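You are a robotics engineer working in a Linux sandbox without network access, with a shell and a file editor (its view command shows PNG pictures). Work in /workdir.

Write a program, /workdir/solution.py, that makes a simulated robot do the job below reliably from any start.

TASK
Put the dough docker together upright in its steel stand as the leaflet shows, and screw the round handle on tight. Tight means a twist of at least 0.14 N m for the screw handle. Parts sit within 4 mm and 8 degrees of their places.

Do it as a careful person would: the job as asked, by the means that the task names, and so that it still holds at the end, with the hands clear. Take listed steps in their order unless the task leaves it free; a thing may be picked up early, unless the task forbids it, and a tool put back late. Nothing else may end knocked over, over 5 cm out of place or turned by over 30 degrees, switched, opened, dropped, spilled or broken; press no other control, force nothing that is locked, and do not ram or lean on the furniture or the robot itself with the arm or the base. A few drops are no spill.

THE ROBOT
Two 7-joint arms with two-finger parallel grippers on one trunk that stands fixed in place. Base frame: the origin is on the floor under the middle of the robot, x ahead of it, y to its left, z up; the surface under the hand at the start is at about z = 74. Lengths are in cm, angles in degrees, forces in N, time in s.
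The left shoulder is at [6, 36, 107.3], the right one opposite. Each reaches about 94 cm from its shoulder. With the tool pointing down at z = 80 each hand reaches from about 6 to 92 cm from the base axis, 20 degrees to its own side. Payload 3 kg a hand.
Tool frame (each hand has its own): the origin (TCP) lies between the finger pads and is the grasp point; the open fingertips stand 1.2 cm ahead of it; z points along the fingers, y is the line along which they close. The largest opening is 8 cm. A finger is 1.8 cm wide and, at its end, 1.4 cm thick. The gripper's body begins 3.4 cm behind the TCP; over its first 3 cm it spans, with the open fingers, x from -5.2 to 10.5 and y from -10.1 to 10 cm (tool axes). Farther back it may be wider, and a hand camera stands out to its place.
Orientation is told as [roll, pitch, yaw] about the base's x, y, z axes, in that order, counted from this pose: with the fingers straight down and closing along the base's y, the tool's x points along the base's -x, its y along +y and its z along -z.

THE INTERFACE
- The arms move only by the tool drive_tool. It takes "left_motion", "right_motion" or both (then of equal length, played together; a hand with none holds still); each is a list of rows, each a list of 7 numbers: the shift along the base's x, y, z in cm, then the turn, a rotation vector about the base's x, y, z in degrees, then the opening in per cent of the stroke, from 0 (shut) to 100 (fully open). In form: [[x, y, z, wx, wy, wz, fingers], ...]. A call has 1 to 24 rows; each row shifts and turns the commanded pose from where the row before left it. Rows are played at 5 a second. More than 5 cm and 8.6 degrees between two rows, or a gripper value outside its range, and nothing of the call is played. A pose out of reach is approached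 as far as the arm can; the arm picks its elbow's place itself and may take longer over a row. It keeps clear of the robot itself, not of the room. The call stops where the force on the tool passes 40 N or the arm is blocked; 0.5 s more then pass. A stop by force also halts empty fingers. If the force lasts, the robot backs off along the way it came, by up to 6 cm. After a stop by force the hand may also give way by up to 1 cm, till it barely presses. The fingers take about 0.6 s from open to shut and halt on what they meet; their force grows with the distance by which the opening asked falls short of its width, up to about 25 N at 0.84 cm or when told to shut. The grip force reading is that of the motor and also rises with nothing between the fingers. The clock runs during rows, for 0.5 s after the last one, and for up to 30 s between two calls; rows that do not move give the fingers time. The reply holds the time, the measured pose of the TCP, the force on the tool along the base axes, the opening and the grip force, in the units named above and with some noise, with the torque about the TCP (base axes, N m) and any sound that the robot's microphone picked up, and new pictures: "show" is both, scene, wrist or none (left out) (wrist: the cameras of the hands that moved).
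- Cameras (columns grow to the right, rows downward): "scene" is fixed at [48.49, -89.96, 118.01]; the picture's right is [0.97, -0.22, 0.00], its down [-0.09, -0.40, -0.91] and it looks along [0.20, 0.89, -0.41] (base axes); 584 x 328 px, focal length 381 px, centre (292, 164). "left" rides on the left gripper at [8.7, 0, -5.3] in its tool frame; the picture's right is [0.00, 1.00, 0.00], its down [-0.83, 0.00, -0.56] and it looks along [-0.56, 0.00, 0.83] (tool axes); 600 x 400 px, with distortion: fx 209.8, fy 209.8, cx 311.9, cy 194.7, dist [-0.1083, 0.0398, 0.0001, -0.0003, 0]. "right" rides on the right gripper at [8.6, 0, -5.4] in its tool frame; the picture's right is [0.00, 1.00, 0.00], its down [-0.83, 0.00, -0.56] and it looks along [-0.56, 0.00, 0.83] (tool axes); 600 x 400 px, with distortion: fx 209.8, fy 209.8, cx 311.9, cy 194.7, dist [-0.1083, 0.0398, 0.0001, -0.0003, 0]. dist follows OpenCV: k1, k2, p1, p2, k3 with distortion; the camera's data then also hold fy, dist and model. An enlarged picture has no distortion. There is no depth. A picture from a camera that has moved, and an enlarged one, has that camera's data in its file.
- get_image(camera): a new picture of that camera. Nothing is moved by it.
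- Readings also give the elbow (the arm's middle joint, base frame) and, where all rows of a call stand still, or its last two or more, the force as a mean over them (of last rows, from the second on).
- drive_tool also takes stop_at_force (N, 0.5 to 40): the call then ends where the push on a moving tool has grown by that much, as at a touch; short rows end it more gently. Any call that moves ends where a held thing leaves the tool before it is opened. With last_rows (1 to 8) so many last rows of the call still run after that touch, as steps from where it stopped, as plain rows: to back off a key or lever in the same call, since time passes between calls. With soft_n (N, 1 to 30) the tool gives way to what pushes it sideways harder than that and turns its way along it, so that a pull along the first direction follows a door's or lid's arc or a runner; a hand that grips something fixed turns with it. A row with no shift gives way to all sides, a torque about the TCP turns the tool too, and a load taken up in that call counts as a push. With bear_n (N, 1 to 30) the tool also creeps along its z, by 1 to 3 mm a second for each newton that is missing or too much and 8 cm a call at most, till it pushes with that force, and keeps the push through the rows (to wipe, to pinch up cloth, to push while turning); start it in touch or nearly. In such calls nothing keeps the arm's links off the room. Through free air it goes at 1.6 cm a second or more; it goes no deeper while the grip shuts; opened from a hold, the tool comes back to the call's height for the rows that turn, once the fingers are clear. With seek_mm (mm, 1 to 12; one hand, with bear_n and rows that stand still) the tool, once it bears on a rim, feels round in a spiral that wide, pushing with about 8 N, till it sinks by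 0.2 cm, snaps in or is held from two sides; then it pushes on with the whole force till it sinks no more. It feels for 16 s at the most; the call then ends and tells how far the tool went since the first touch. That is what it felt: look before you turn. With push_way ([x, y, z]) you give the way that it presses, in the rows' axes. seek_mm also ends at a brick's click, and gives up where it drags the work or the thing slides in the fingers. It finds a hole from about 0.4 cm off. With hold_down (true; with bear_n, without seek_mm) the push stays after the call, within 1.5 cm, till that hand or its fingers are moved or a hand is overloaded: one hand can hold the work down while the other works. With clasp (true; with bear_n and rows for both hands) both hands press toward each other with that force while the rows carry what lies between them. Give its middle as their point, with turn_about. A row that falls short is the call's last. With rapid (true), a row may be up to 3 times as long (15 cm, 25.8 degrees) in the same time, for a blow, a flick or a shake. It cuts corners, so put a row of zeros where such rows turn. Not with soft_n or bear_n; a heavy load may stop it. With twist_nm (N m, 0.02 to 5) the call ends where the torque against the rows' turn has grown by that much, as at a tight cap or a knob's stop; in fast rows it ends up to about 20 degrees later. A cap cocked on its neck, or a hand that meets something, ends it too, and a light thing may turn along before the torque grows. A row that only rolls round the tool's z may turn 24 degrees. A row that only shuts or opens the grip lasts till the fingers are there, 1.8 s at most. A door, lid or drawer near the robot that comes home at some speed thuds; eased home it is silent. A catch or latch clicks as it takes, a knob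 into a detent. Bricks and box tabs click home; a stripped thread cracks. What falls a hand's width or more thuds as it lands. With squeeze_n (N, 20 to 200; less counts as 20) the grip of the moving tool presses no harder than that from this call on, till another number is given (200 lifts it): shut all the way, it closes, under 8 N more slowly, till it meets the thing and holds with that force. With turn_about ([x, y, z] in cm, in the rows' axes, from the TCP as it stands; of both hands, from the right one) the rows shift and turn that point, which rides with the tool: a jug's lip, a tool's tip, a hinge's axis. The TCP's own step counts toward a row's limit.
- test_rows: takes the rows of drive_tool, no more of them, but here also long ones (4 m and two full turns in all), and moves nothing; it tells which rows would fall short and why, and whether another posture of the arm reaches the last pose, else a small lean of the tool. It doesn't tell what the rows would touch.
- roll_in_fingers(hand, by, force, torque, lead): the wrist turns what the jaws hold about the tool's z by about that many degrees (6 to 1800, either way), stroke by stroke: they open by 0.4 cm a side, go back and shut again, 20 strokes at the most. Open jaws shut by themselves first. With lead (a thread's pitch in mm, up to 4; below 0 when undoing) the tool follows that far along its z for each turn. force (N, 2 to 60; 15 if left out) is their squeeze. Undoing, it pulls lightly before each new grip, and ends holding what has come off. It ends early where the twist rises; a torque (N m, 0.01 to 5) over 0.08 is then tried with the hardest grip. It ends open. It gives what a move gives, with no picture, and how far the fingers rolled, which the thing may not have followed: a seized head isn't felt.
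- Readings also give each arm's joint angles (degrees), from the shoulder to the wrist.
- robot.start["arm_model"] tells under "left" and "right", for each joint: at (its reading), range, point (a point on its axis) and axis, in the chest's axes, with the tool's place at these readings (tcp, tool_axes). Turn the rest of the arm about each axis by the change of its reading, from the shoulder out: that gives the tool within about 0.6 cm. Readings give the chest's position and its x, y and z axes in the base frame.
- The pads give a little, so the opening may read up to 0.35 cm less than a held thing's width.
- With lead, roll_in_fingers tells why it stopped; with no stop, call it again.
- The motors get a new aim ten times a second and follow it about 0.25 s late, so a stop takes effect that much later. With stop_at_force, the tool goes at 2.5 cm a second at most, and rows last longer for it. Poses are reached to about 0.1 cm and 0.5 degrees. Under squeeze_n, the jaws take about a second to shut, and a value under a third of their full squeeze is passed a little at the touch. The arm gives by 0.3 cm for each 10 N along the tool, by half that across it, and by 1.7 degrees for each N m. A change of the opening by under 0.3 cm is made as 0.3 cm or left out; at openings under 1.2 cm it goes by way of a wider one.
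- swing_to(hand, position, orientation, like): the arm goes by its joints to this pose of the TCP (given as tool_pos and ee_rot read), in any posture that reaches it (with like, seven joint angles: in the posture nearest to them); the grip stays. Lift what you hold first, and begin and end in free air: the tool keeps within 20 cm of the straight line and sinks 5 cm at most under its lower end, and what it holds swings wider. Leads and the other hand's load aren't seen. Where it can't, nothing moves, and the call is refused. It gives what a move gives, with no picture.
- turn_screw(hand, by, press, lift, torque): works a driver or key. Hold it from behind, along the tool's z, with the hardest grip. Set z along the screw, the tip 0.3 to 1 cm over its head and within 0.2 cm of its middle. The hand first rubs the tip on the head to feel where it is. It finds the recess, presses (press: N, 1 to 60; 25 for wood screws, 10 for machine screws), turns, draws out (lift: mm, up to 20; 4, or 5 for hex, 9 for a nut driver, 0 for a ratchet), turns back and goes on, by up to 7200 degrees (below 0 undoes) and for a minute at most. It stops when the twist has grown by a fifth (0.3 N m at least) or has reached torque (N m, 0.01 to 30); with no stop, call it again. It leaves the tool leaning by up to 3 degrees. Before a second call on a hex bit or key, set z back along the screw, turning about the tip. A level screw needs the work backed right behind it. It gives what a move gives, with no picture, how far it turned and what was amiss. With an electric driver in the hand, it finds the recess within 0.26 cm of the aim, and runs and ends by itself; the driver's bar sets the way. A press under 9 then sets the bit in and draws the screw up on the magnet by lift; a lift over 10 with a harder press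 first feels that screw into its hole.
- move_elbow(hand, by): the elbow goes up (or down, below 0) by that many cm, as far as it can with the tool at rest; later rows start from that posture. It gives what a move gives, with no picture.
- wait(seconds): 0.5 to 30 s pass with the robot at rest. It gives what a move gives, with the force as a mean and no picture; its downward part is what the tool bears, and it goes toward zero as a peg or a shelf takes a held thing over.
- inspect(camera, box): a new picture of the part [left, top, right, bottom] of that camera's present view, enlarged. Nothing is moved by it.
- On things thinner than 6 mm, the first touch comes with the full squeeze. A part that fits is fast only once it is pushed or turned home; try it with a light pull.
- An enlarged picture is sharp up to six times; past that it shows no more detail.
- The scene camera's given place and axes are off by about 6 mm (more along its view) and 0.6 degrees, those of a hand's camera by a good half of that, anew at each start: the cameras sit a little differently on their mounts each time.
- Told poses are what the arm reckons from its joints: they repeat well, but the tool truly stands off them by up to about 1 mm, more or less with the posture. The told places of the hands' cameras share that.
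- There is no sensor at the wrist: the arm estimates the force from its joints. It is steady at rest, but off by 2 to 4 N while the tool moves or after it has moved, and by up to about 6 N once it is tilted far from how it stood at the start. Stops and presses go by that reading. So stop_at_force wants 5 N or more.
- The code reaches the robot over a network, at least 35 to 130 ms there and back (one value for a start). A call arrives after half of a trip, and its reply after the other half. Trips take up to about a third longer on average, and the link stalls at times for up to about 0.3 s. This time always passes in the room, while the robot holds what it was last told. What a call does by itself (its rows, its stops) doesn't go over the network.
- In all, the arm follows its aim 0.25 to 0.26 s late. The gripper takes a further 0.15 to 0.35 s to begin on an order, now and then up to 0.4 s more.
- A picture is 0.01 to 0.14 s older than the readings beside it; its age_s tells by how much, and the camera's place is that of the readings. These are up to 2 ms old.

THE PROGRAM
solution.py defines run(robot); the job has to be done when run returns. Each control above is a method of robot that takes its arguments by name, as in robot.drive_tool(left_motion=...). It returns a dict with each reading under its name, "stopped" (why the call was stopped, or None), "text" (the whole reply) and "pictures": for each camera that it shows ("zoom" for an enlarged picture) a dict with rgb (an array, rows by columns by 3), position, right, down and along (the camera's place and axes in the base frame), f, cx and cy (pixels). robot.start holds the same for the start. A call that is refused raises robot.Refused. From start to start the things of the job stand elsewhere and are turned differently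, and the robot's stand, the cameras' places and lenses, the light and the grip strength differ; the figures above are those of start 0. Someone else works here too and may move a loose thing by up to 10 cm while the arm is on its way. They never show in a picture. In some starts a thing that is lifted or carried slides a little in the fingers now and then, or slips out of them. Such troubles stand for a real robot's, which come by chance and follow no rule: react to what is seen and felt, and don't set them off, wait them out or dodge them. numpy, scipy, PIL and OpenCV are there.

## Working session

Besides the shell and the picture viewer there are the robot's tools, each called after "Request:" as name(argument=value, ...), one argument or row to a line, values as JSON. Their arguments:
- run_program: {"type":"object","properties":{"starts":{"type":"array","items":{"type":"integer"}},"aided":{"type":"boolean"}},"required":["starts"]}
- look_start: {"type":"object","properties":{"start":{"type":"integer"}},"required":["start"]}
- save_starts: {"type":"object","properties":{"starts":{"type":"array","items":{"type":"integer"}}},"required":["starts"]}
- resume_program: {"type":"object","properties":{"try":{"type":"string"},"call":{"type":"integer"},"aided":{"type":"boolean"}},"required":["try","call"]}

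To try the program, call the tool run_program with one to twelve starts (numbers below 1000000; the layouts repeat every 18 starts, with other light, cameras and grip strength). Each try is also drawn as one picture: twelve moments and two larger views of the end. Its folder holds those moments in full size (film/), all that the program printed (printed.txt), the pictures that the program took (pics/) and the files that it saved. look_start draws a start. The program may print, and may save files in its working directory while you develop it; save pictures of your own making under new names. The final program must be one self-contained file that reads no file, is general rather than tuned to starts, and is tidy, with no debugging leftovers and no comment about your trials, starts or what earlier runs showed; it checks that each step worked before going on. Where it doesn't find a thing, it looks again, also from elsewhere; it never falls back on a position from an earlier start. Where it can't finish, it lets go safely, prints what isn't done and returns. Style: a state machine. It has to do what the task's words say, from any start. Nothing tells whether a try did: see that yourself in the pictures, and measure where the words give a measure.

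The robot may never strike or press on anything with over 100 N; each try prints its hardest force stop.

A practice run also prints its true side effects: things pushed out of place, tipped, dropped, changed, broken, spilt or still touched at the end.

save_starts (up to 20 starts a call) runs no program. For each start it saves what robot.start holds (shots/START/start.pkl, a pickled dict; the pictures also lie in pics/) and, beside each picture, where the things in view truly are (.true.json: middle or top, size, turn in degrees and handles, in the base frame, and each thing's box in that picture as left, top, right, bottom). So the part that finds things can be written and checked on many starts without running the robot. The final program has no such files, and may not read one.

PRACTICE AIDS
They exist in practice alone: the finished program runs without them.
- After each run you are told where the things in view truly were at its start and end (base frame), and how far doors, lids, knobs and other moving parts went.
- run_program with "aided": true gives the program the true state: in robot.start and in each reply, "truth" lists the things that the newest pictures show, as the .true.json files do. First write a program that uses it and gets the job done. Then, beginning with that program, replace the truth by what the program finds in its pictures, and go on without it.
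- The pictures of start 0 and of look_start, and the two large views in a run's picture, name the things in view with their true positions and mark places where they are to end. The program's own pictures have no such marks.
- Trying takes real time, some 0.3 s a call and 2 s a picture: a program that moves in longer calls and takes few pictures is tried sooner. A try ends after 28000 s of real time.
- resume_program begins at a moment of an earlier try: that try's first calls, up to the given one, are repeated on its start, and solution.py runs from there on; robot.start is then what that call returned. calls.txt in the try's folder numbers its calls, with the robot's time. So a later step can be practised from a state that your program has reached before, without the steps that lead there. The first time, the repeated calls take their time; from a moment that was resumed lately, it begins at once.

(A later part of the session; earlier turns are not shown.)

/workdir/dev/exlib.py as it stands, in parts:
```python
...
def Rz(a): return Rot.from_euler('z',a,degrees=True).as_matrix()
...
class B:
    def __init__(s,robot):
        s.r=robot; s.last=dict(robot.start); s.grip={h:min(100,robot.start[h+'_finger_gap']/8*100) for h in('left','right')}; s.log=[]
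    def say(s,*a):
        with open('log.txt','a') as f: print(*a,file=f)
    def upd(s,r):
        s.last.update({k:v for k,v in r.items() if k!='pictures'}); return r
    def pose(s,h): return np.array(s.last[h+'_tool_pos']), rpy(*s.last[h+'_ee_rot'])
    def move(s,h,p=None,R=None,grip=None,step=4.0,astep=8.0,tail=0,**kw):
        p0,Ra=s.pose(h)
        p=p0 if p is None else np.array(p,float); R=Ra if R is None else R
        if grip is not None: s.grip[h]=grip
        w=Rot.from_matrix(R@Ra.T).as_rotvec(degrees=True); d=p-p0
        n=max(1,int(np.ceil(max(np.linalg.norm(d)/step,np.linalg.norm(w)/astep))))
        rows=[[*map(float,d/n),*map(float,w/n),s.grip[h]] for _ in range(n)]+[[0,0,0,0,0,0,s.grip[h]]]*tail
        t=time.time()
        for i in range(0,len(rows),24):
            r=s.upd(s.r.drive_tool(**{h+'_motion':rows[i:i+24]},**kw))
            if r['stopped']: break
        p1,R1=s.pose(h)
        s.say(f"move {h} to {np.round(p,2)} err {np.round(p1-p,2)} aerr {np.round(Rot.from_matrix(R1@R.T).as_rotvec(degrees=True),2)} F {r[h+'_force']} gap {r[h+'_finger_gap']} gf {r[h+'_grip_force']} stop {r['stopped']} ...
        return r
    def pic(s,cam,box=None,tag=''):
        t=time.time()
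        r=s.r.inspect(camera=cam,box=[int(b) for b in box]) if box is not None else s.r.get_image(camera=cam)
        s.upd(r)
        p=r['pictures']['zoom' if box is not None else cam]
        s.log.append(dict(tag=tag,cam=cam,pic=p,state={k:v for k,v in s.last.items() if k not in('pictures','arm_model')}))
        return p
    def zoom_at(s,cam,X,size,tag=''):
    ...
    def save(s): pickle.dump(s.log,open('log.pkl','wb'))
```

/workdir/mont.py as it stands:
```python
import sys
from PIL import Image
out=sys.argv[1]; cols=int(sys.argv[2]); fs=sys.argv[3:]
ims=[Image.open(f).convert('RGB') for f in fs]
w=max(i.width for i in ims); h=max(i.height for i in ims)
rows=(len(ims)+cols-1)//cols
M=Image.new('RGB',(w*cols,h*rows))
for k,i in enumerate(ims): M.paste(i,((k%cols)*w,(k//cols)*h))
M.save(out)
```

Request:
run_program(
  starts=[1,4,15],
  aided=true,
)

```text
start 1: the program ran to its end; ended at 104 s after 89 calls; force stops 0; side effects: none; picture: runs/004_start1/film.png
truly, at the start (base frame, cm): docker axle middle [70.5, -22.0, 85.0], turned -90.0 degrees; guide wheel middle [53.4, -24.1, 75.7], turned 81.0 degrees; pin wheel middle [58.8, 10.9, 75.9], turned -139.0 degrees; spacer middle [61.2, -16.8, 75.2], turned -36.0 degrees; pin wheel middle [48.3, 26.1, 74.7], turned 23.0 degrees; spacer middle [61.7, -38.2, 75.1], turned -164.0 degrees; pin wheel middle [68.3, 10.7, 75.9], turned 136.0 degrees; spacer middle [77.9, -33.9, 74.5], turned 56.0 degrees; pin wheel middle [64.1, 23.8, 75.9], turned 146.0 degrees; guide wheel middle [55.1, -36.3, 75.7], turned 104.0 degrees; screw handle middle [64.8, -29.5, 76.4], turned -74.0 degrees; axle board middle [63.5, -27.5, 76.1], turned -90.0 degrees; docker stand middle [64.5, -3.5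, 76.6], turned -90.0 degrees; pin wheel board middle [62.7, 19.8, 75.0], turned -90.0 degrees; docker leaflet middle [90.9, -8.2, 87.3], turned -91.0 degrees
truly, at the end (base frame, cm): docker axle middle [70.5, -22.0, 85.0], turned -90.0 degrees; guide wheel middle [53.4, -24.1, 75.7], turned 81.0 degrees; pin wheel middle [58.8, 10.9, 75.9], turned -139.0 degrees; spacer middle [61.2, -16.8, 75.2], turned -36.0 degrees; pin wheel middle [48.3, 26.1, 74.7], turned 23.0 degrees; spacer middle [61.7, -38.2, 75.1], turned -164.0 degrees; pin wheel middle [68.3, 10.7, 75.9], turned 136.0 degrees; spacer middle [77.9, -33.9, 74.5], turned 56.0 degrees; pin wheel middle [64.1, 23.8, 75.9], turned 146.0 degrees; guide wheel middle [55.1, -36.3, 75.7], turned 104.0 degrees; screw handle middle [64.8, -29.5, 76.4], turned -74.0 degrees; docker stand middle [64.5, -3.5, 76.6], turned -90.0 degrees; axle board middle [63.5, -27.5, 76.1], turned -90.0 degrees; docker leaflet middle [90.9, -8.2, 87.3], turned -91.0 degrees; pin wheel board middle [62.7, 19.8, 75.0], turned -90.0 degrees

start 4: the program ran to its end; ended at 105 s after 89 calls; force stops 0; side effects: none; picture: runs/004_start4/film.png
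truly, at the start (base frame, cm): docker axle middle [70.5, -22.0, 85.0], turned -90.0 degrees; guide wheel middle [66.5, -37.2, 75.7], turned -178.0 degrees; pin wheel middle [57.5, 16.1, 75.9], turned -81.0 degrees; spacer middle [65.4, -21.0, 75.7], turned 59.0 degrees; pin wheel middle [48.3, 27.0, 74.7], turned 89.0 degrees; spacer middle [58.5, -22.8, 75.7], turned 105.0 degrees; pin wheel middle [74.0, 16.4, 75.9], turned 159.0 degrees; spacer middle [74.0, -35.5, 75.7], turned -21.0 degrees; pin wheel middle [63.1, 30.4, 75.9], turned -37.0 degrees; guide wheel middle [45.5, -31.7, 74.5], turned 164.0 degrees; screw handle middle [59.8, -33.3, 76.4], turned 36.0 degrees; pin wheel board middle [62.6, 22.0, 75.0], turned -81.0 degrees; docker stand middle [64.5, -3.5, 76.6], turned -90.0 degrees; axle board middle [63.5, -27.5, 76.1], turned -90.0 degrees; docker leaflet middle [90.0, 1.8, 87.3], turned -88.0 degrees
truly, at the end (base frame, cm): docker axle middle [70.5, -22.0, 85.0], turned -90.0 degrees; guide wheel middle [66.5, -37.2, 75.7], turned -178.0 degrees; pin wheel middle [57.5, 16.1, 75.9], turned -81.0 degrees; spacer middle [65.4, -21.0, 75.7], turned 59.0 degrees; pin wheel middle [48.3, 27.0, 74.7], turned 89.0 degrees; spacer middle [58.5, -22.8, 75.7], turned 105.0 degrees; pin wheel middle [74.0, 16.4, 75.9], turned 159.0 degrees; spacer middle [74.0, -35.5, 75.7], turned -21.0 degrees; pin wheel middle [63.1, 30.4, 75.9], turned -37.0 degrees; guide wheel middle [45.5, -31.7, 74.5], turned 164.0 degrees; screw handle middle [59.8, -33.3, 76.4], turned 36.0 degrees; docker stand middle [64.5, -3.5, 76.6], turned -90.0 degrees; axle board middle [63.5, -27.5, 76.1], turned -90.0 degrees; pin wheel board middle [62.6, 22.0, 75.0], turned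 -81.0 degrees; docker leaflet middle [90.0, 1.8, 87.3], turned -88.0 degrees

start 15: the program ran to its end; ended at 112 s after 89 calls; force stops 0; side effects: none; picture: runs/004_start15/film.png
truly, at the start (base frame, cm): docker axle middle [70.5, -22.0, 85.0], turned -90.0 degrees; guide wheel middle [51.6, -19.1, 75.6], turned 50.0 degrees; pin wheel middle [59.6, 11.0, 75.9], turned -128.0 degrees; spacer middle [69.1, -34.9, 75.7], turned 78.0 degrees; pin wheel middle [48.3, 24.5, 74.7], turned 17.0 degrees; spacer middle [73.2, -39.0, 75.0], turned -3.0 degrees; pin wheel middle [73.6, 9.8, 75.6], turned -158.0 degrees; spacer middle [67.9, -26.5, 75.7], turned -101.0 degrees; pin wheel middle [71.0, 24.0, 75.9], turned -123.0 degrees; guide wheel middle [52.5, -33.7, 75.7], turned 45.0 degrees; screw handle middle [68.5, -12.0, 75.2], turned -91.0 degrees; axle board middle [63.5, -27.5, 76.1], turned -90.0 degrees; pin wheel board middle [63.5, 20.5, 75.0], turned -90.0 degrees; docker stand middle [64.5, -3.5, 76.6], turned -90.0 degrees; docker leaflet middle [89.9, -5.4, 87.3], turned -87.0 degrees
truly, at the end (base frame, cm): docker axle middle [70.5, -22.0, 85.0], turned -90.0 degrees; guide wheel middle [51.6, -19.1, 75.6], turned 50.0 degrees; pin wheel middle [59.6, 11.0, 75.9], turned -128.0 degrees; spacer middle [69.1, -34.9, 75.7], turned 78.0 degrees; pin wheel middle [48.3, 24.5, 74.7], turned 17.0 degrees; spacer middle [73.2, -39.0, 75.0], turned -3.0 degrees; pin wheel middle [73.6, 9.8, 75.6], turned -158.0 degrees; spacer middle [67.9, -26.5, 75.7], turned -101.0 degrees; pin wheel middle [71.0, 24.0, 75.9], turned -123.0 degrees; guide wheel middle [52.5, -33.7, 75.7], turned 45.0 degrees; screw handle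 middle [68.5, -12.0, 75.2], turned -91.0 degrees; docker stand middle [64.5, -3.5, 76.6], turned -90.0 degrees; axle board middle [63.5, -27.5, 76.1], turned -90.0 degrees; docker leaflet middle [89.9, -5.4, 87.3], turned -87.0 degrees; pin wheel board middle [63.5, 20.5, 75.0], turned -90.0 degrees
```

```bash
cd /workdir; ls runs; grep -v "^move" runs/004_start1/log.txt | paste - - | cut -c1-150;  grep "^move" runs/004_start1/log.txt | tail -19 | cut -c1-200
```

```text
002_start0
003_start0
004_start1
004_start15
004_start4
86.4 [60.03, -10.0, 100.18] [0.0, 0.3, -0.1] [0.5, -0.6, -0.7] [0.22, 0.16, 0.07]	87.4 [60.01, -10.07, 100.1] [0.1, 0.2, -0.1] [-1.0, 0.0, 0.5] [0.16,
88.6 [60.01, -10.07, 100.1] [0.1, 0.2, -0.1] [-1.0, 0.0, 0.5] [0.15, -0.11, 0.04]	89.7 [60.01, -10.07, 100.1] [0.1, 0.2, -0.1] [-1.2, -0.1, 0.6] [0.16
90.8 [60.01, -10.07, 100.1] [0.1, 0.2, -0.1] [-1.0, 0.0, 0.7] [0.15, -0.11, 0.04]	[0.03, 0, 0]
91.5 [60.01, -10.07, 100.1] [0.1, 0.2, -0.1] [-1.1, 0.1, 0.4] [0.14, -0.11, 0.04]	[0.03, 0, 0]
92.3 [60.11, -10.02, 100.12] [0.1, 0.2, -0.1] [-0.1, 0.2, 0.2] [0.17, -0.04, 0.11]	[0.03, 0, 0]
93.1 [60.1, -10.03, 100.12] [0.1, 0.2, -0.1] [0.1, 0.1, 0.4] [0.18, -0.02, 0.12]	[-0.03, 0, 0]
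93.9 [60.1, -10.03, 100.12] [0.1, 0.2, -0.1] [-0.2, 0.4, 0.2] [0.15, -0.05, 0.11]	[-0.03, 0, 0]
94.7 [60.1, -10.02, 100.12] [0.1, 0.2, -0.1] [0.0, 0.1, 0.3] [0.19, -0.03, 0.11]	[-0.03, 0, 0]
95.5 [59.99, -10.07, 100.09] [0.1, 0.2, -0.1] [-0.3, 0.3, -1.0] [0.29, 0.02, 0.09]	[0, 0.03, 0]
96.3 [60.0, -10.07, 100.1] [0.1, 0.2, -0.1] [-0.3, 0.4, -0.8] [0.28, 0.02, 0.09]	[0, 0.03, 0]
97.1 [59.98, -9.97, 100.12] [0.1, 0.1, -0.1] [-1.0, -0.1, -0.2] [0.26, -0.03, 0.01]	[0, 0.03, 0]
97.9 [59.98, -9.97, 100.11] [0.1, 0.2, -0.1] [-0.9, 0.0, -0.2] [0.25, -0.02, 0.0]	[0, -0.03, 0]
98.7 [59.98, -9.97, 100.11] [0.1, 0.2, -0.1] [-1.2, 0.0, -0.4] [0.25, -0.05, 0.01]	[0, -0.03, 0]
99.5 [59.98, -9.97, 100.11] [0.1, 0.2, -0.1] [-1.1, 0.1, -0.2] [0.25, -0.05, 0.0]	[0, -0.03, 0]
100.3 [60.02, -10.06, 100.1] [0.1, 0.2, -0.1] [0.2, 0.5, -0.3] [0.2, 0.06, 0.02]	[0, 0, -1]
101.1 [60.02, -10.03, 99.13] [0.1, 0.1, -0.1] [0.6, 1.4, -0.2] [-0.09, 0.06, -0.08]	[0, 0, -1]
101.9 [60.01, -10.04, 98.13] [0.1, 0.1, -0.1] [-0.1, -1.4, -1.3] [0.27, 0.19, -0.18]	[0, 0, 1]
102.7 [60.0, -10.04, 99.06] [0.1, 0.2, -0.1] [0.4, 0.6, -0.2] [0.13, 0.13, 0.09]	[0, 0, 1]
103.5 [59.99, -10.04, 100.09] [0.1, 0.2, -0.1] [0.0, 0.3, -0.7] [-0.05, 0.09, -0.03]	
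move left to [64.76 -3.5  86.3 ] err [-0.06 -0.03  0.05] aerr [ 0.  -0.1  0. ] F [1.0, -0.8, 0.4] gap 8.0 gf 0.0 stop None t 37.8 real 3.0 q [23.2, 42.7, 13.3, 88.0, -11.6, 50.7, 40.5]
move left to [59.69 -3.5  93.73] err [ 0.04  0.04 -0.01] aerr [0. 0. 0.] F [0.5, 0.5, 0.1] gap 8.0 gf 0.0 stop None t 39.6 real 1.4 q [22.9, 29.4, 15.3, 98.7, -9.4, 53.1, 42.0]
move left to [66.66 -3.5  86.83] err [-0.01 -0.07 -0.01] aerr [-0.1   0.1   0.03] F [0.9, -0.1, -0.8] gap 8.0 gf 0.1 stop None t 41.5 real 1.6 q [21.9, 58.2, 15.6, 57.5, -3.7, 80.8, 33.2]
move left to [60.18 -3.5  87.86] err [ 0.06  0.06 -0.04] aerr [ 0.  -0.1  0. ] F [-1.1, -0.7, 0.5] gap 8.0 gf 0.1 stop None t 43.8 real 1.8 q [34.1, 30.3, 2.5, 110.1, -26.4, 27.3, 58.4]
move left to [64.35 -3.23 87.12] err [-0.12 -0.03 -0.  ] aerr [ 0.05 -0.09 -0.1 ] F [0.2, 0.0, 0.3] gap 8.0 gf 0.0 stop None t 46.7 real 2.8 q [15.1, 42.8, 23.2, 89.2, -19.9, 52.0, -15.0]
move left to [64.35 -3.77 87.12] err [0.1  0.1  0.04] aerr [-0.27 -0.07  0.1 ] F [-0.2, -0.5, 0.3] gap 8.0 gf 0.1 stop None t 51.2 real 3.6 q [32.2, 40.7, 2.4, 88.7, -1.8, 50.4, 95.1]
move left to [64.19 -5.95 86.73] err [0.03 0.02 0.07] aerr [-0.  -0.3 -0.1] F [0.4, 1.4, 0.5] gap 8.0 gf 0.1 stop None t 54.1 real 2.7 q [35.2, 51.2, 6.1, 69.3, -19.6, 72.3, 47.6]
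move left to [64.19 -1.05 86.73] err [-0.07  0.01 -0.  ] aerr [-0.1  0.3 -0.2] F [0.7, -0.3, -0.6] gap 8.0 gf 0.0 stop None t 56.4 real 2.0 q [8.9, 38.2, 23.6, 102.0, 3.4, 34.3, 24.1]
move left to [ 42.  34. 100.] err [-0.02 -0.01  0.05] aerr [ 0.1 -0.5  0.3] F [-0.7, -1.5, 0.0] gap 8.0 gf 0.0 stop None t 59.2 real 2.6 q [-12.3, -29.2, 16.2, 158.0, 10.0, 50.1, -4.3]
move right to [64.76 -3.5  86.3 ] err [-0.03  0.04 -0.02] aerr [0. 0. 0.] F [-0.1, 0.1, -0.5] gap 7.96 gf 0.0 stop None t 62.6 real 3.6 q [21.4, 36.2, 8.6, 98.7, -7.1, 45.6, 33.2]
move right to [59.69 -3.5  93.73] err [ 0.   -0.02 -0.02] aerr [0. 0. 0.] F [-0.3, -0.4, -0.6] gap 7.96 gf 0.0 stop None t 64.5 real 1.6 q [21.6, 22.6, 10.3, 108.8, -5.2, 49.0, 34.5]
move right to [66.66 -3.5  86.83] err [0.02 0.05 0.04] aerr [-0.1   0.   -0.27] F [-0.3, 0.1, -1.8] gap 7.96 gf 0.1 stop None t 66.4 real 1.6 q [18.8, 48.8, 10.7, 73.4, 0.0, 74.4, 27.3]
move right to [60.18 -3.5  87.86] err [-0.01  0.04  0.02] aerr [-0.1   0.2   0.17] F [-0.8, 1.1, -0.4] gap 7.96 gf 0.0 stop None t 68.7 real 1.8 q [33.2, 25.0, -2.3, 119.7, -22.8, 21.6, 51.3]
move right to [ 60.97  -9.62 100.  ] err [-0.03  0.01  0.06] aerr [ 0.26 -0.15  0.  ] F [0.5, 0.6, -0.8] gap 7.96 gf 0.1 stop None t 71.6 real 2.2 q [9.3, 15.0, 17.4, 110.4, -5.3, 55.2, -30.9]
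move right to [60.97  2.62 97.04] err [-0.01 -0.13 -0.05] aerr [0.  0.  0.1] F [0.4, -0.9, 0.8] gap 7.96 gf 0.1 stop None t 76.1 real 3.6 q [32.0, 26.9, 3.5, 96.2, -1.9, 56.9, 96.0]
move right to [64.19 -5.95 86.73] err [-0.    0.06  0.05] aerr [-0.1  0.3 -0.1] F [0.3, 0.1, -1.1] gap 7.96 gf 0.1 stop None t 79.0 real 2.3 q [4.7, 33.0, 21.7, 109.3, 9.1, 33.2, 15.2]
move right to [64.19 -1.05 86.73] err [-0.01  0.06 -0.05] aerr [ 0.  -0.1  0. ] F [2.1, -0.6, -0.5] gap 7.96 gf 0.0 stop None t 81.3 real 2.4 q [32.2, 42.4, 3.0, 85.1, -18.7, 64.2, 44.5]
move right to [ 42. -34. 100.] err [-0.07 -0.02 -0.04] aerr [0.3 0.  0. ] F [0.2, -0.6, 0.1] gap 7.96 gf 0.2 stop None t 84.2 real 2.6 q [11.6, -28.3, -8.9, 158.0, -5.1, 50.0, 7.0]
move right to [ 60. -10. 100.] err [0.03 0.   0.18] aerr [ 0.   0.3 -0.1] F [0.5, -0.6, -0.7] gap 7.96 gf 0.0 stop None t 86.4 real 2.2 q [22.5, 13.0, 3.4, 112.2, -0.8, 55.1, 26.3]
```

```bash
cd /workdir
python3 - <<'EOF'
import pickle,numpy as np
from PIL import Image
L=pickle.load(open('/workdir/runs/004_start1/log.pkl','rb'))
print([(i,e['cam'],e['tag'],e['state'][e['cam']+'_finger_gap']) for i,e in enumerate(L)][:18])
M=Image.new('RGB',(1800,792))
for k,i in enumerate([0,1,8,4,5,17]): M.paste(Image.fromarray(L[i]['pic']['rgb']),((k%3)*600,(k//3)*396))
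a=np.array(M).astype(float)/255
Image.fromarray((a**0.6*255).astype('uint8')).save('/tmp/m.png')
EOF
```

```text
[(0, 'left', 'finger 100 -1', 8.0), (1, 'left', 'finger 100 1', 8.0), (2, 'left', 'finger 75 -1', 6.0), (3, 'left', 'finger 75 1', 6.0), (4, 'left', 'finger 50 -1', 4.01), (5, 'left', 'finger 50 1', 4.01), (6, 'left', 'finger 25 -1', 1.99), (7, 'left', 'finger 25 1', 1.99), (8, 'left', 'finger 0 0', 0.0), (9, 'right', 'finger 100 -1', 8.0), (10, 'right', 'finger 100 1', 8.0), (11, 'right', 'finger 75 -1', 6.0), (12, 'right', 'finger 75 1', 6.0), (13, 'right', 'finger 50 -1', 4.01), (14, 'right', 'finger 50 1', 4.01), (15, 'right', 'finger 25 -1', 1.99), (16, 'right', 'finger 25 1', 1.99), (17, 'right', 'finger 0 0', 0.0)]
```

View /tmp/m.png

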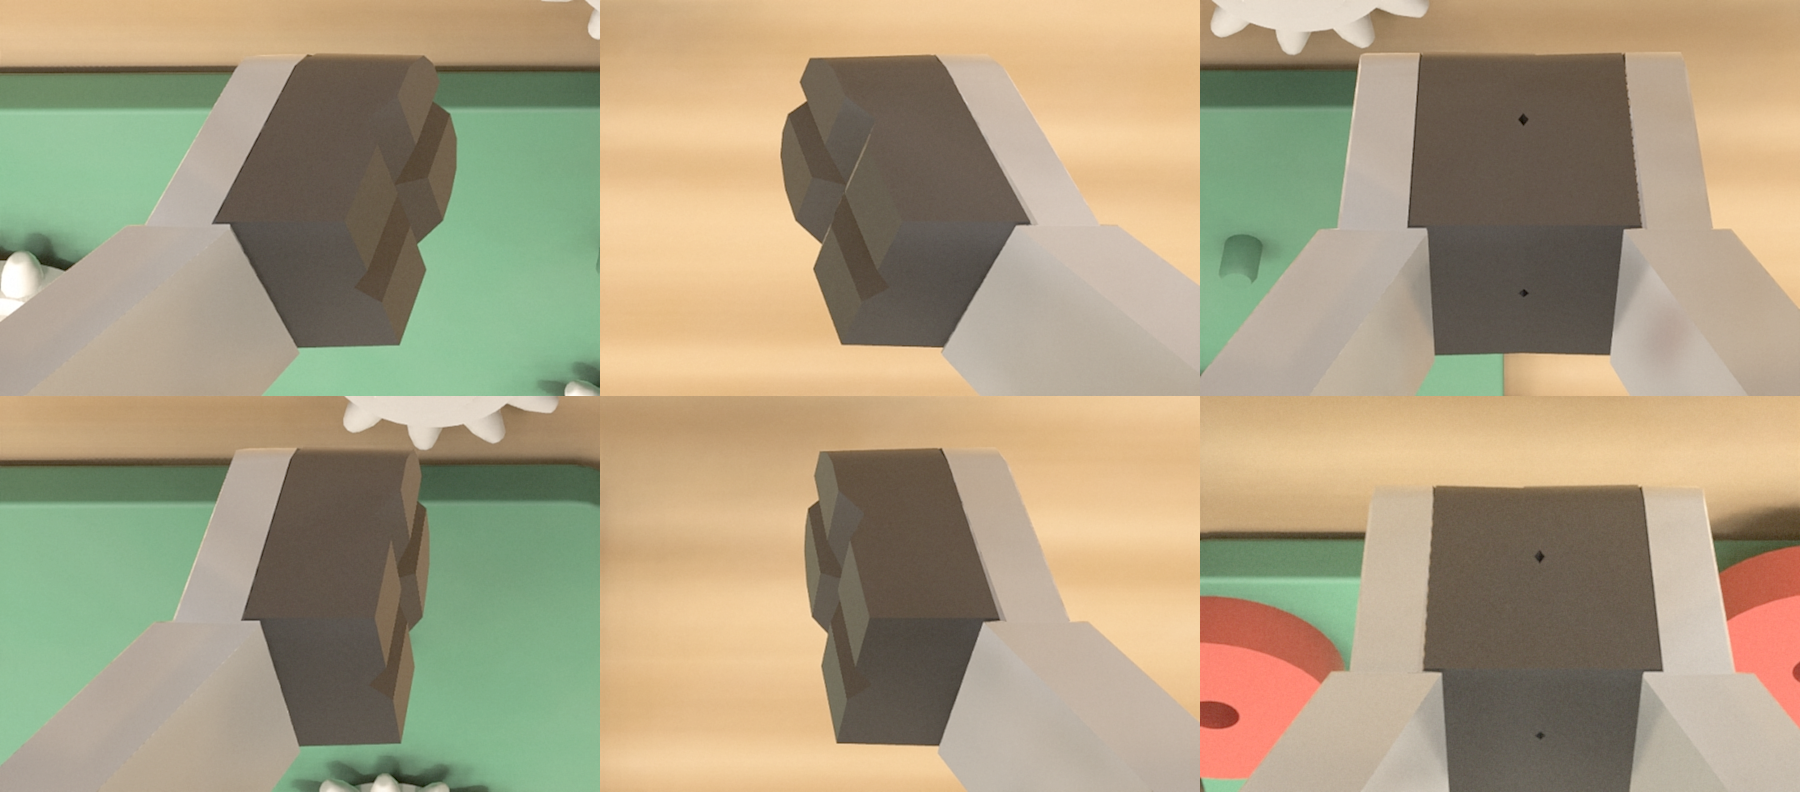

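```bash
cd /workdir; cat > dev/cal0.py <<'EOF'
import pickle,numpy as np,cv2
from scipy.spatial.transform import Rotation as Rot
from scipy.optimize import least_squares
from scipy.ndimage import map_coordinates
np.set_printoptions(precision=3,suppress=True,linewidth=160)
R0=np.diag([-1.,1,-1])
def rpy(r,p,y): return Rot.from_euler('xyz',[r,p,y],degrees=True).as_matrix()@R0
def cam(p,d):
    A=np.array([p['right'],p['down'],p['along']]); U,_,V=np.linalg.svd(A); A=U@V
    return p['position']+A.T@d[:3], Rot.from_rotvec(d[3:],degrees=True).as_matrix().T@A
def proj(p,d,X):
    c,A=cam(p,d); x=(X-c)@A.T
    return x[:,:2]/x[:,2:]*p['f']+[p['cx'],p['cy']]
def quad(p):
    g=cv2.GaussianBlur(p['rgb'].astype(np.float32).mean(2),(0,0),1)
    m=(g<0.55*np.median(g)).astype(np.uint8)
    n,l,st,ce=cv2.connectedComponentsWithStats(m)
    k=min([i for i in range(1,n) if st[i,4]>2000],key=lambda i:np.hypot(*(ce[i]-[300,198])))
    c=max(cv2.findContours((l==k).astype(np.uint8),0,1)[0],key=len)
    q=cv2.approxPolyDP(cv2.convexHull(c),0.04*len(c),True)[:,0].astype(float)
    if len(q)!=4: return None
    lines=[]
    for i in range(4):
        a,b=q[i],q[(i+1)%4]; t=(b-a)/np.linalg.norm(b-a); nn=np.array([t[1],-t[0]])
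        P=a+np.linspace(.12,.88,40)[:,None]*(b-a); s=np.arange(-6,6.01,.25)
        S=P[:,None]+s[None,:,None]*nn; v=map_coordinates(g,[S[...,1],S[...,0]],order=3); gr=np.abs(np.gradient(v,axis=1))
        w=np.maximum(gr-0.5*gr.max(1,keepdims=True),0); o=(w*s).sum(1)/w.sum(1)
        E=P+o[:,None]*nn; l_=cv2.fitLine(E.astype(np.float32),cv2.DIST_HUBER,0,.01,.01).ravel()
        lines.append(np.cross([l_[2],l_[3],1],[l_[2]+l_[0],l_[3]+l_[1],1]))
    C=np.array([np.cross(lines[i-1],lines[i]) for i in range(4)]); return C[:,:2]/C[:,2:]
cal={}
if __name__=='__main__':
  for run in ('004_start1','004_start4','004_start15'):
    L=pickle.load(open(f'runs/{run}/log.pkl','rb'))
    for h in ('left','right'):
        E=[e for e in L if e['cam']==h]
        ms=[];rs=[]
        for e in E:
            R=rpy(*e['state'][h+'_ee_rot']); c,A=cam(e['pic'],np.zeros(6)); ms.append(R.T@(c-e['state'][h+'_tool_pos'])); rs.append(A@R)
        print(run,h,'mount',np.mean(ms,0),np.std(ms,0),np.mean(rs,0).ravel())
        V=[(e['pic'],quad(e['pic'])) for e in E if e['tag']=='socket']; V=[v for v in V if v[1] is not None]
        def corners(x):
            c=np.array([[1,1,0],[1,-1,0],[-1,-1,0],[-1,1,0]])*[x[10]/2,x[11]/2,0]
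            return x[6:9]+c@Rot.from_euler('z',x[9],degrees=True).as_matrix().T
        x0=np.r_[np.zeros(6),64.5,-3.5,79.2,0,1.93,2.55]
        def res(x):
            r=[]
            for p,q in V:
                u=proj(p,x[:6],corners(x)); u0=proj(p,np.zeros(6),corners(x0)); 
                idx=np.argmin(np.linalg.norm((u0-u0.mean(0))[:,None]-(q-q.mean(0))[None],axis=2),1)
                d=u-q[idx]; r+= [d.mean(0)/2,(d-d.mean(0)).ravel()/.3]
            return np.concatenate(r)
        o=least_squares(res,x0); r=res(o.x).reshape(len(V),10)
        print('  ',len(V),o.x,'mean res px',np.abs(r[:,:2]*2).mean(),'shape',(r[:,2:]*.3).std())
        cal[run,h]=o.x[:6]
  pickle.dump(cal,open('dev/cal0.pkl','wb'))
EOF
python3 dev/cal0.py
```

```text
004_start1 left mount [ 8.62   0.014 -5.347] [0.017 0.02  0.019] [-0.     1.    -0.    -0.827 -0.    -0.563 -0.563  0.     0.827]Traceback (most recent call last):
  File "/workdir/dev/cal0.py", line 41, in <module>
    V=[(e['pic'],quad(e['pic'])) for e in E if e['tag']=='socket']; V=[v for v in V if v[1] is not None]
                 ~~~~^^^^^^^^^^
  File "/workdir/dev/cal0.py", line 18, in quad
    k=min([i for i in range(1,n) if st[i,4]>2000],key=lambda i:np.hypot(*(ce[i]-[300,198])))
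ValueError: min() iterable argument is empty
```

```bash
cd /workdir; python3 - <<'EOF'
import pickle,numpy as np
from PIL import Image
L=pickle.load(open('/workdir/runs/004_start1/log.pkl','rb'))
E=[e for e in L if e['tag']=='socket']
M=Image.new('RGB',(1600,4*264))
for k,e in enumerate(E): M.paste(Image.fromarray(e['pic']['rgb']).resize((400,264)),((k%4)*400,(k//4)*264))
M.resize((1200,792)).save('/tmp/m.png')
EOF
```

```text
(no output)
```

View /tmp/m.png

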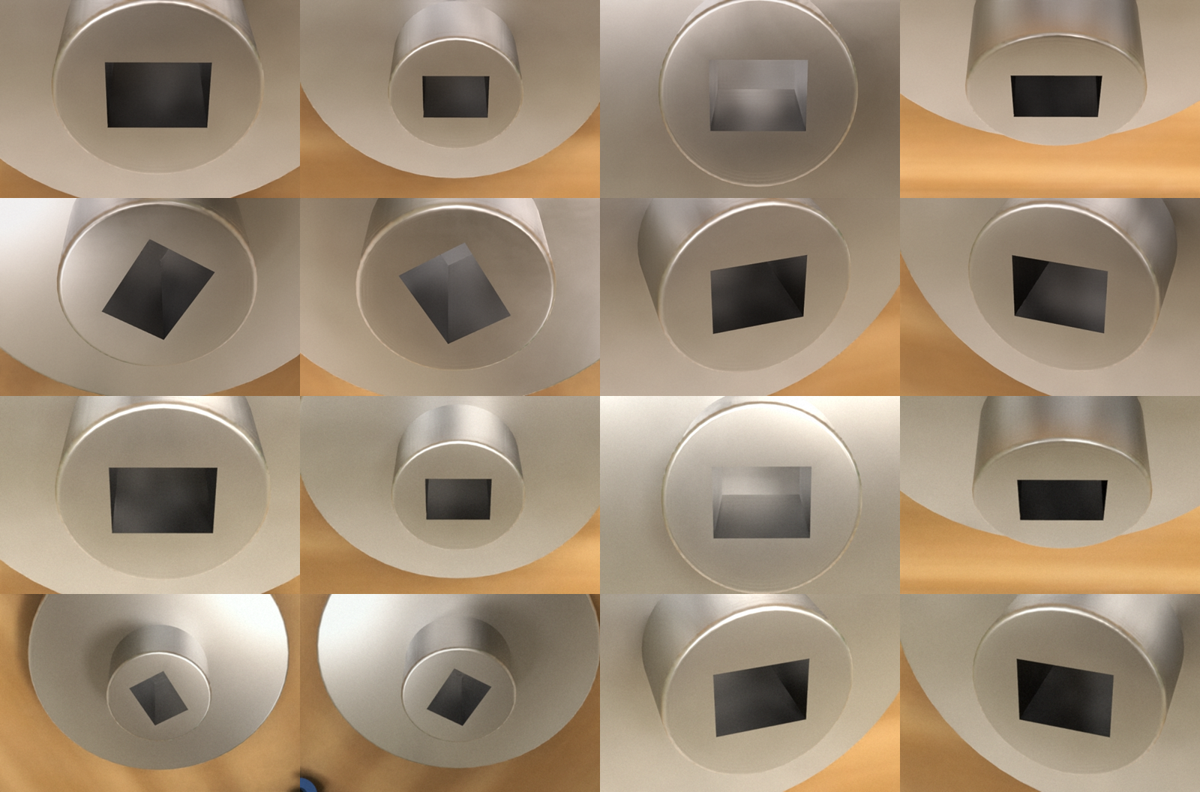

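```bash
cd /workdir; python3 - <<'EOF'
s=open('dev/cal0.py').read()
s=s.replace("    k=min([i for i in range(1,n) if st[i,4]>2000],key","    if not [i for i in range(1,n) if st[i,4]>2000 and np.hypot(*(ce[i]-[300,198]))<60]: return None\n    k=min([i for i in range(1,n) if st[i,4]>2000],key").replace("g<0.55*np.median(g)","g<0.72*np.median(g[100:300,150:450][g[100:300,150:450]>np.percentile(g[100:300,150:450],50)])")
open('dev/cal0.py','w').write(s)
EOF
python3 dev/cal0.py
```

```text
004_start1 left mount [ 8.62   0.014 -5.347] [0.017 0.02  0.019] [-0.     1.    -0.    -0.827 -0.    -0.563 -0.563  0.     0.827]
   7 [-0.03  -2.14  -0.015 -5.256  1.627 -0.505 63.908 -2.732 78.887 -0.216  2.035  2.499] mean res px 17.54377187766236 shape 6.911706171018146
004_start1 right mount [ 8.607 -0.031 -5.261] [0.024 0.03  0.017] [ 0.     1.    -0.    -0.827 -0.    -0.563 -0.563  0.     0.827]
   8 [-2.015 -0.993 -0.028  1.582  3.922 -5.439 63.863 -3.871 77.417  8.504  1.91   2.683] mean res px 17.761257268087263 shape 7.94937370216228
004_start4 left mount [ 8.668 -0.012 -5.356] [0.011 0.014 0.007] [ 0.002  1.    -0.001 -0.827  0.001 -0.562 -0.562  0.002  0.827]
   7 [ 1.26  -1.224  0.073 -2.02  -1.052 -0.404 64.406 -2.706 78.827  0.269  1.947  2.55 ] mean res px 13.85955899067821 shape 4.664911186256575
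004_start4 right mount [ 8.693 -0.023 -5.306] [0.012 0.018 0.01 ] [ 0.002  1.    -0.001 -0.827  0.001 -0.562 -0.562  0.002  0.827]
   7 [-0.092  0.028  0.117 -0.285  0.199  0.213 64.442 -3.519 79.166 -0.032  1.9    2.497] mean res px 0.5630072575381403 shape 0.10740674568071569
004_start15 left mount [ 8.714  0.015 -5.346] [0.022 0.012 0.015] [ 0.001  1.    -0.001 -0.826 -0.    -0.564 -0.564  0.001  0.826]
   7 [-0.085 -0.621  0.629  3.845  0.619 -2.46  63.777 -3.085 76.904  2.963  1.677  2.569] mean res px 18.027238593295873 shape 9.300591265232368
004_start15 right mount [ 8.674  0.051 -5.272] [0.018 0.016 0.012] [ 0.001  1.    -0.001 -0.826  0.001 -0.564 -0.564  0.001  0.826]
   7 [-0.19   0.17  -0.205 -0.07  -0.389 -0.098 64.531 -3.522 79.125 -0.091  1.901  2.496] mean res px 0.6139717627429471 shape 0.1135432848795872
```

```bash
cd /workdir; python3 - <<'EOF'
s=open('dev/cal0.py').read()
s=s.replace("        def res(x):","""        x0[10:]=1.9,2.5
        def ok(p,q):
            u0=proj(p,np.zeros(6),corners(x0)); return np.linalg.norm((u0-u0.mean(0))[:,None]-(q-q.mean(0))[None],axis=2).min(1).max()<7
        V=[v for v in V if ok(*v)]
        def res(x):""")
s=s.replace("        print(run,h,'mount',np.mean(ms,0),np.std(ms,0),np.mean(rs,0).ravel())\n","")
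s=s.replace("        cal[run,h]=o.x[:6]","        cal[run,h]=o.x[:6]; M=np.mean(rs,0); print('   true mount',np.mean(ms,0)+M.T@o.x[:3])")
open('dev/cal0.py','w').write(s)
EOF
python3 dev/cal0.py
```

```text
   6 [-0.173  0.106  0.177 -0.086  0.251 -0.205 64.602 -3.421 79.263  0.101  1.908  2.505] mean res px 0.5219469130821665 shape 0.09701226071232973
   true mount [ 8.433 -0.159 -5.261]
   7 [-0.212 -0.114  0.308  0.084 -0.278  0.001 64.57  -3.519 79.143 -0.058  1.907  2.507] mean res px 0.3641929824496124 shape 0.09270120124374705
   true mount [ 8.528 -0.243 -4.942]
   6 [ 0.312 -0.244  0.164  0.235 -0.025  0.084 64.516 -3.463 79.165  0.063  1.915  2.514] mean res px 0.5805525235313708 shape 0.1026917939835009
   true mount [ 8.779  0.3   -5.084]
   7 [-0.092  0.028  0.117 -0.285  0.199  0.213 64.442 -3.519 79.166 -0.032  1.9    2.497] mean res px 0.5630074160146962 shape 0.10740672915342445
   true mount [ 8.603 -0.115 -5.225]
   6 [-0.021 -0.122 -0.282 -0.445 -0.244  0.091 64.484 -3.369 79.158  0.183  1.901  2.5  ] mean res px 0.9374424535101834 shape 0.09097693097104452
   true mount [ 8.973 -0.007 -5.511]
   7 [-0.19   0.17  -0.205 -0.07  -0.389 -0.098 64.531 -3.522 79.125 -0.091  1.901  2.496] mean res px 0.6139733980522768 shape 0.11354324774981628
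   true mount [ 8.649 -0.139 -5.537]
```

```bash
cd /workdir; python3 - <<'EOF'
s=open('dev/exlib.py').read()
s=s.replace("        p0,Ra=s.pose(h)\n","        p0,Ra=s.cmd[h]\n")
s=s.replace("s.log=[]","s.log=[]; s.cmd={h:s.pose(h) for h in('left','right')}")
s=s.replace("        p1,R1=s.pose(h)\n","        p1,R1=s.pose(h)\n        s.cmd[h]=(p1,R1) if r['stopped'] or kw.get('bear_n') else (p,R)\n        ex=[l for l in r['text'].split('\\n') if not l.startswith(('left','right','chest','time'))]\n        if ex: s.say('   TEXT',ex)\n")
s=s.replace(""" t {r['time']} real {time.time()-t:.1f} q {r[h+'_joint angles']}")""",""" t {r['time']}")""")
open('dev/exlib.py','w').write(s)
EOF
cat dev/exlib.py > solution.py; cat >> solution.py <<'EOF'
def truth(b,name):
    b.upd(b.r.get_image(camera='scene'))
    return [t for t in b.last['truth'] if t['name']==name]
def run(robot):
    b=B(robot); h='right'
    S=np.array(truth(b,'docker stand')[0]['centre']); A=np.array(truth(b,'docker axle')[0]['centre'])
    b.move('left',[45,34,102],R0)
    b.move(h,[A[0]-4,A[1],104],R0,grip=50); b.zoom_at(h,[A[0],A[1],94],3,'tip')
    b.move(h,[A[0],A[1],99],R0,grip=50); b.zoom_at(h,[A[0],A[1],94],3,'tip'); b.zoom_at(h,[A[0],A[1],81],5,'collar')
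    b.move(h,[A[0],A[1],91.9],R0,step=2,stop_at_force=10)
    b.move(h,grip=0,tail=4)
    b.move(h,[A[0],A[1],98],R0,step=1.5)
    b.say(truth(b,'docker axle'))
    b.zoom_at('scene',[A[0],A[1],84],10,'foot'); b.zoom_at(h,[A[0],A[1],84],5,'foot'); b.pic(h)
    b.move(h,[S[0],S[1],98],R0,step=2,tail=2)
    b.say(truth(b,'docker axle'))
    b.zoom_at(h,[S[0],S[1],81],5,'foot')
    b.move(h,[S[0],S[1],89],R0,step=0.5,stop_at_force=8)
    b.say(truth(b,'docker axle'))
    b.move(h,grip=50,tail=3)
    b.move(h,[S[0],S[1],100],R0)
    ax=truth(b,'docker axle')[0]; b.say(ax); T=np.array(ax['centre'])+[0,0,9.8]
    def put(h,name,k,yaw=0,dz=0.0):
        t=sorted([t for t in truth(b,name) if np.hypot(*(np.array(t['centre'])-S)[:2])>3],key=lambda t:t['centre'][0])[k]
        c=np.array(t['centre']); R=Rz(yaw)@R0; zb=c[2]-t['size'][2]/2; g=min(100,(t['size'][0]+1.6)/8*100)
        b.move(h,[c[0],c[1],100],R,grip=g); b.move(h,[c[0],c[1],zb+5],R); b.zoom_at(h,c,t['size'][0]*1.3,name)
        b.move(h,[c[0],c[1],zb+1.35],R,step=1,stop_at_force=10)
        b.move(h,grip=0,tail=4)
        b.move(h,[c[0],c[1],99],R)
        p,_=b.pose(h); b.zoom_at(h,p+[0,0,-.8],t['size'][0]*1.2,'held '+name)
        b.move(h,[T[0],T[1],T[2]+2.5],R0,tail=2); b.zoom_at(h,T+[0,0,1],6,'over '+name)
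        b.move(h,[T[0],T[1],T[2]-2.8],R0,step=.5,stop_at_force=6)
        b.move(h,grip=g,tail=4)
        b.move(h,[T[0],T[1],100],R0)
        b.say([ (t['centre'],t['yaw'],t['tilt']) for t in truth(b,name)], truth(b,'docker axle')[0]['centre'])
        b.move(h,[55,30 if h=='left' else -30,100],R0)
    put('right','guide wheel',0)
    put('left','pin wheel',0)
    put('right','spacer',0)
    b.zoom_at('scene',T-[0,0,8],20,'stack')
    b.save()
EOF
```

```text
(no output)
```

Request:
run_program(
  starts=[4],
  aided=true,
)

```text
start 4: the program ran to its end; ended at 88 s after 72 calls; force stops 0; side effects: none; picture: runs/005_start4/film.png
truly, at the start (base frame, cm): docker axle middle [70.5, -22.0, 85.0], turned -90.0 degrees; guide wheel middle [66.5, -37.2, 75.7], turned -178.0 degrees; pin wheel middle [57.5, 16.1, 75.9], turned -81.0 degrees; spacer middle [65.4, -21.0, 75.7], turned 59.0 degrees; pin wheel middle [48.3, 27.0, 74.7], turned 89.0 degrees; spacer middle [58.5, -22.8, 75.7], turned 105.0 degrees; pin wheel middle [74.0, 16.4, 75.9], turned 159.0 degrees; spacer middle [74.0, -35.5, 75.7], turned -21.0 degrees; pin wheel middle [63.1, 30.4, 75.9], turned -37.0 degrees; guide wheel middle [45.5, -31.7, 74.5], turned 164.0 degrees; screw handle middle [59.8, -33.3, 76.4], turned 36.0 degrees; pin wheel board middle [62.6, 22.0, 75.0], turned -81.0 degrees; docker stand middle [64.5, -3.5, 76.6], turned -90.0 degrees; axle board middle [63.5, -27.5, 76.1], turned -90.0 degrees; docker leaflet middle [90.0, 1.8, 87.3], turned -88.0 degrees
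truly, at the end (base frame, cm): docker axle middle [64.5, -3.5, 84.8], turned -90.0 degrees; guide wheel middle [66.5, -37.2, 75.7], turned -178.0 degrees; pin wheel middle [57.5, 16.1, 75.9], turned -81.0 degrees; spacer middle [65.4, -21.0, 75.7], turned 59.0 degrees; pin wheel middle [64.4, -3.5, 84.3], turned 89.0 degrees; spacer middle [64.5, -3.5, 85.5], turned 105.0 degrees; pin wheel middle [74.0, 16.4, 75.9], turned 159.0 degrees; spacer middle [74.0, -35.5, 75.7], turned -21.0 degrees; pin wheel middle [63.1, 30.4, 75.9], turned -37.0 degrees; guide wheel middle [64.4, -3.5, 83.1], turned 164.0 degrees; screw handle middle [59.9, -33.4, 76.4], turned -49.0 degrees; axle board middle [63.5, -27.5, 76.1], turned -90.0 degrees; pin wheel board middle [62.6, 22.0, 75.0], turned -81.0 degrees; docker stand middle [64.5, -3.5, 76.6], turned -90.0 degrees
```

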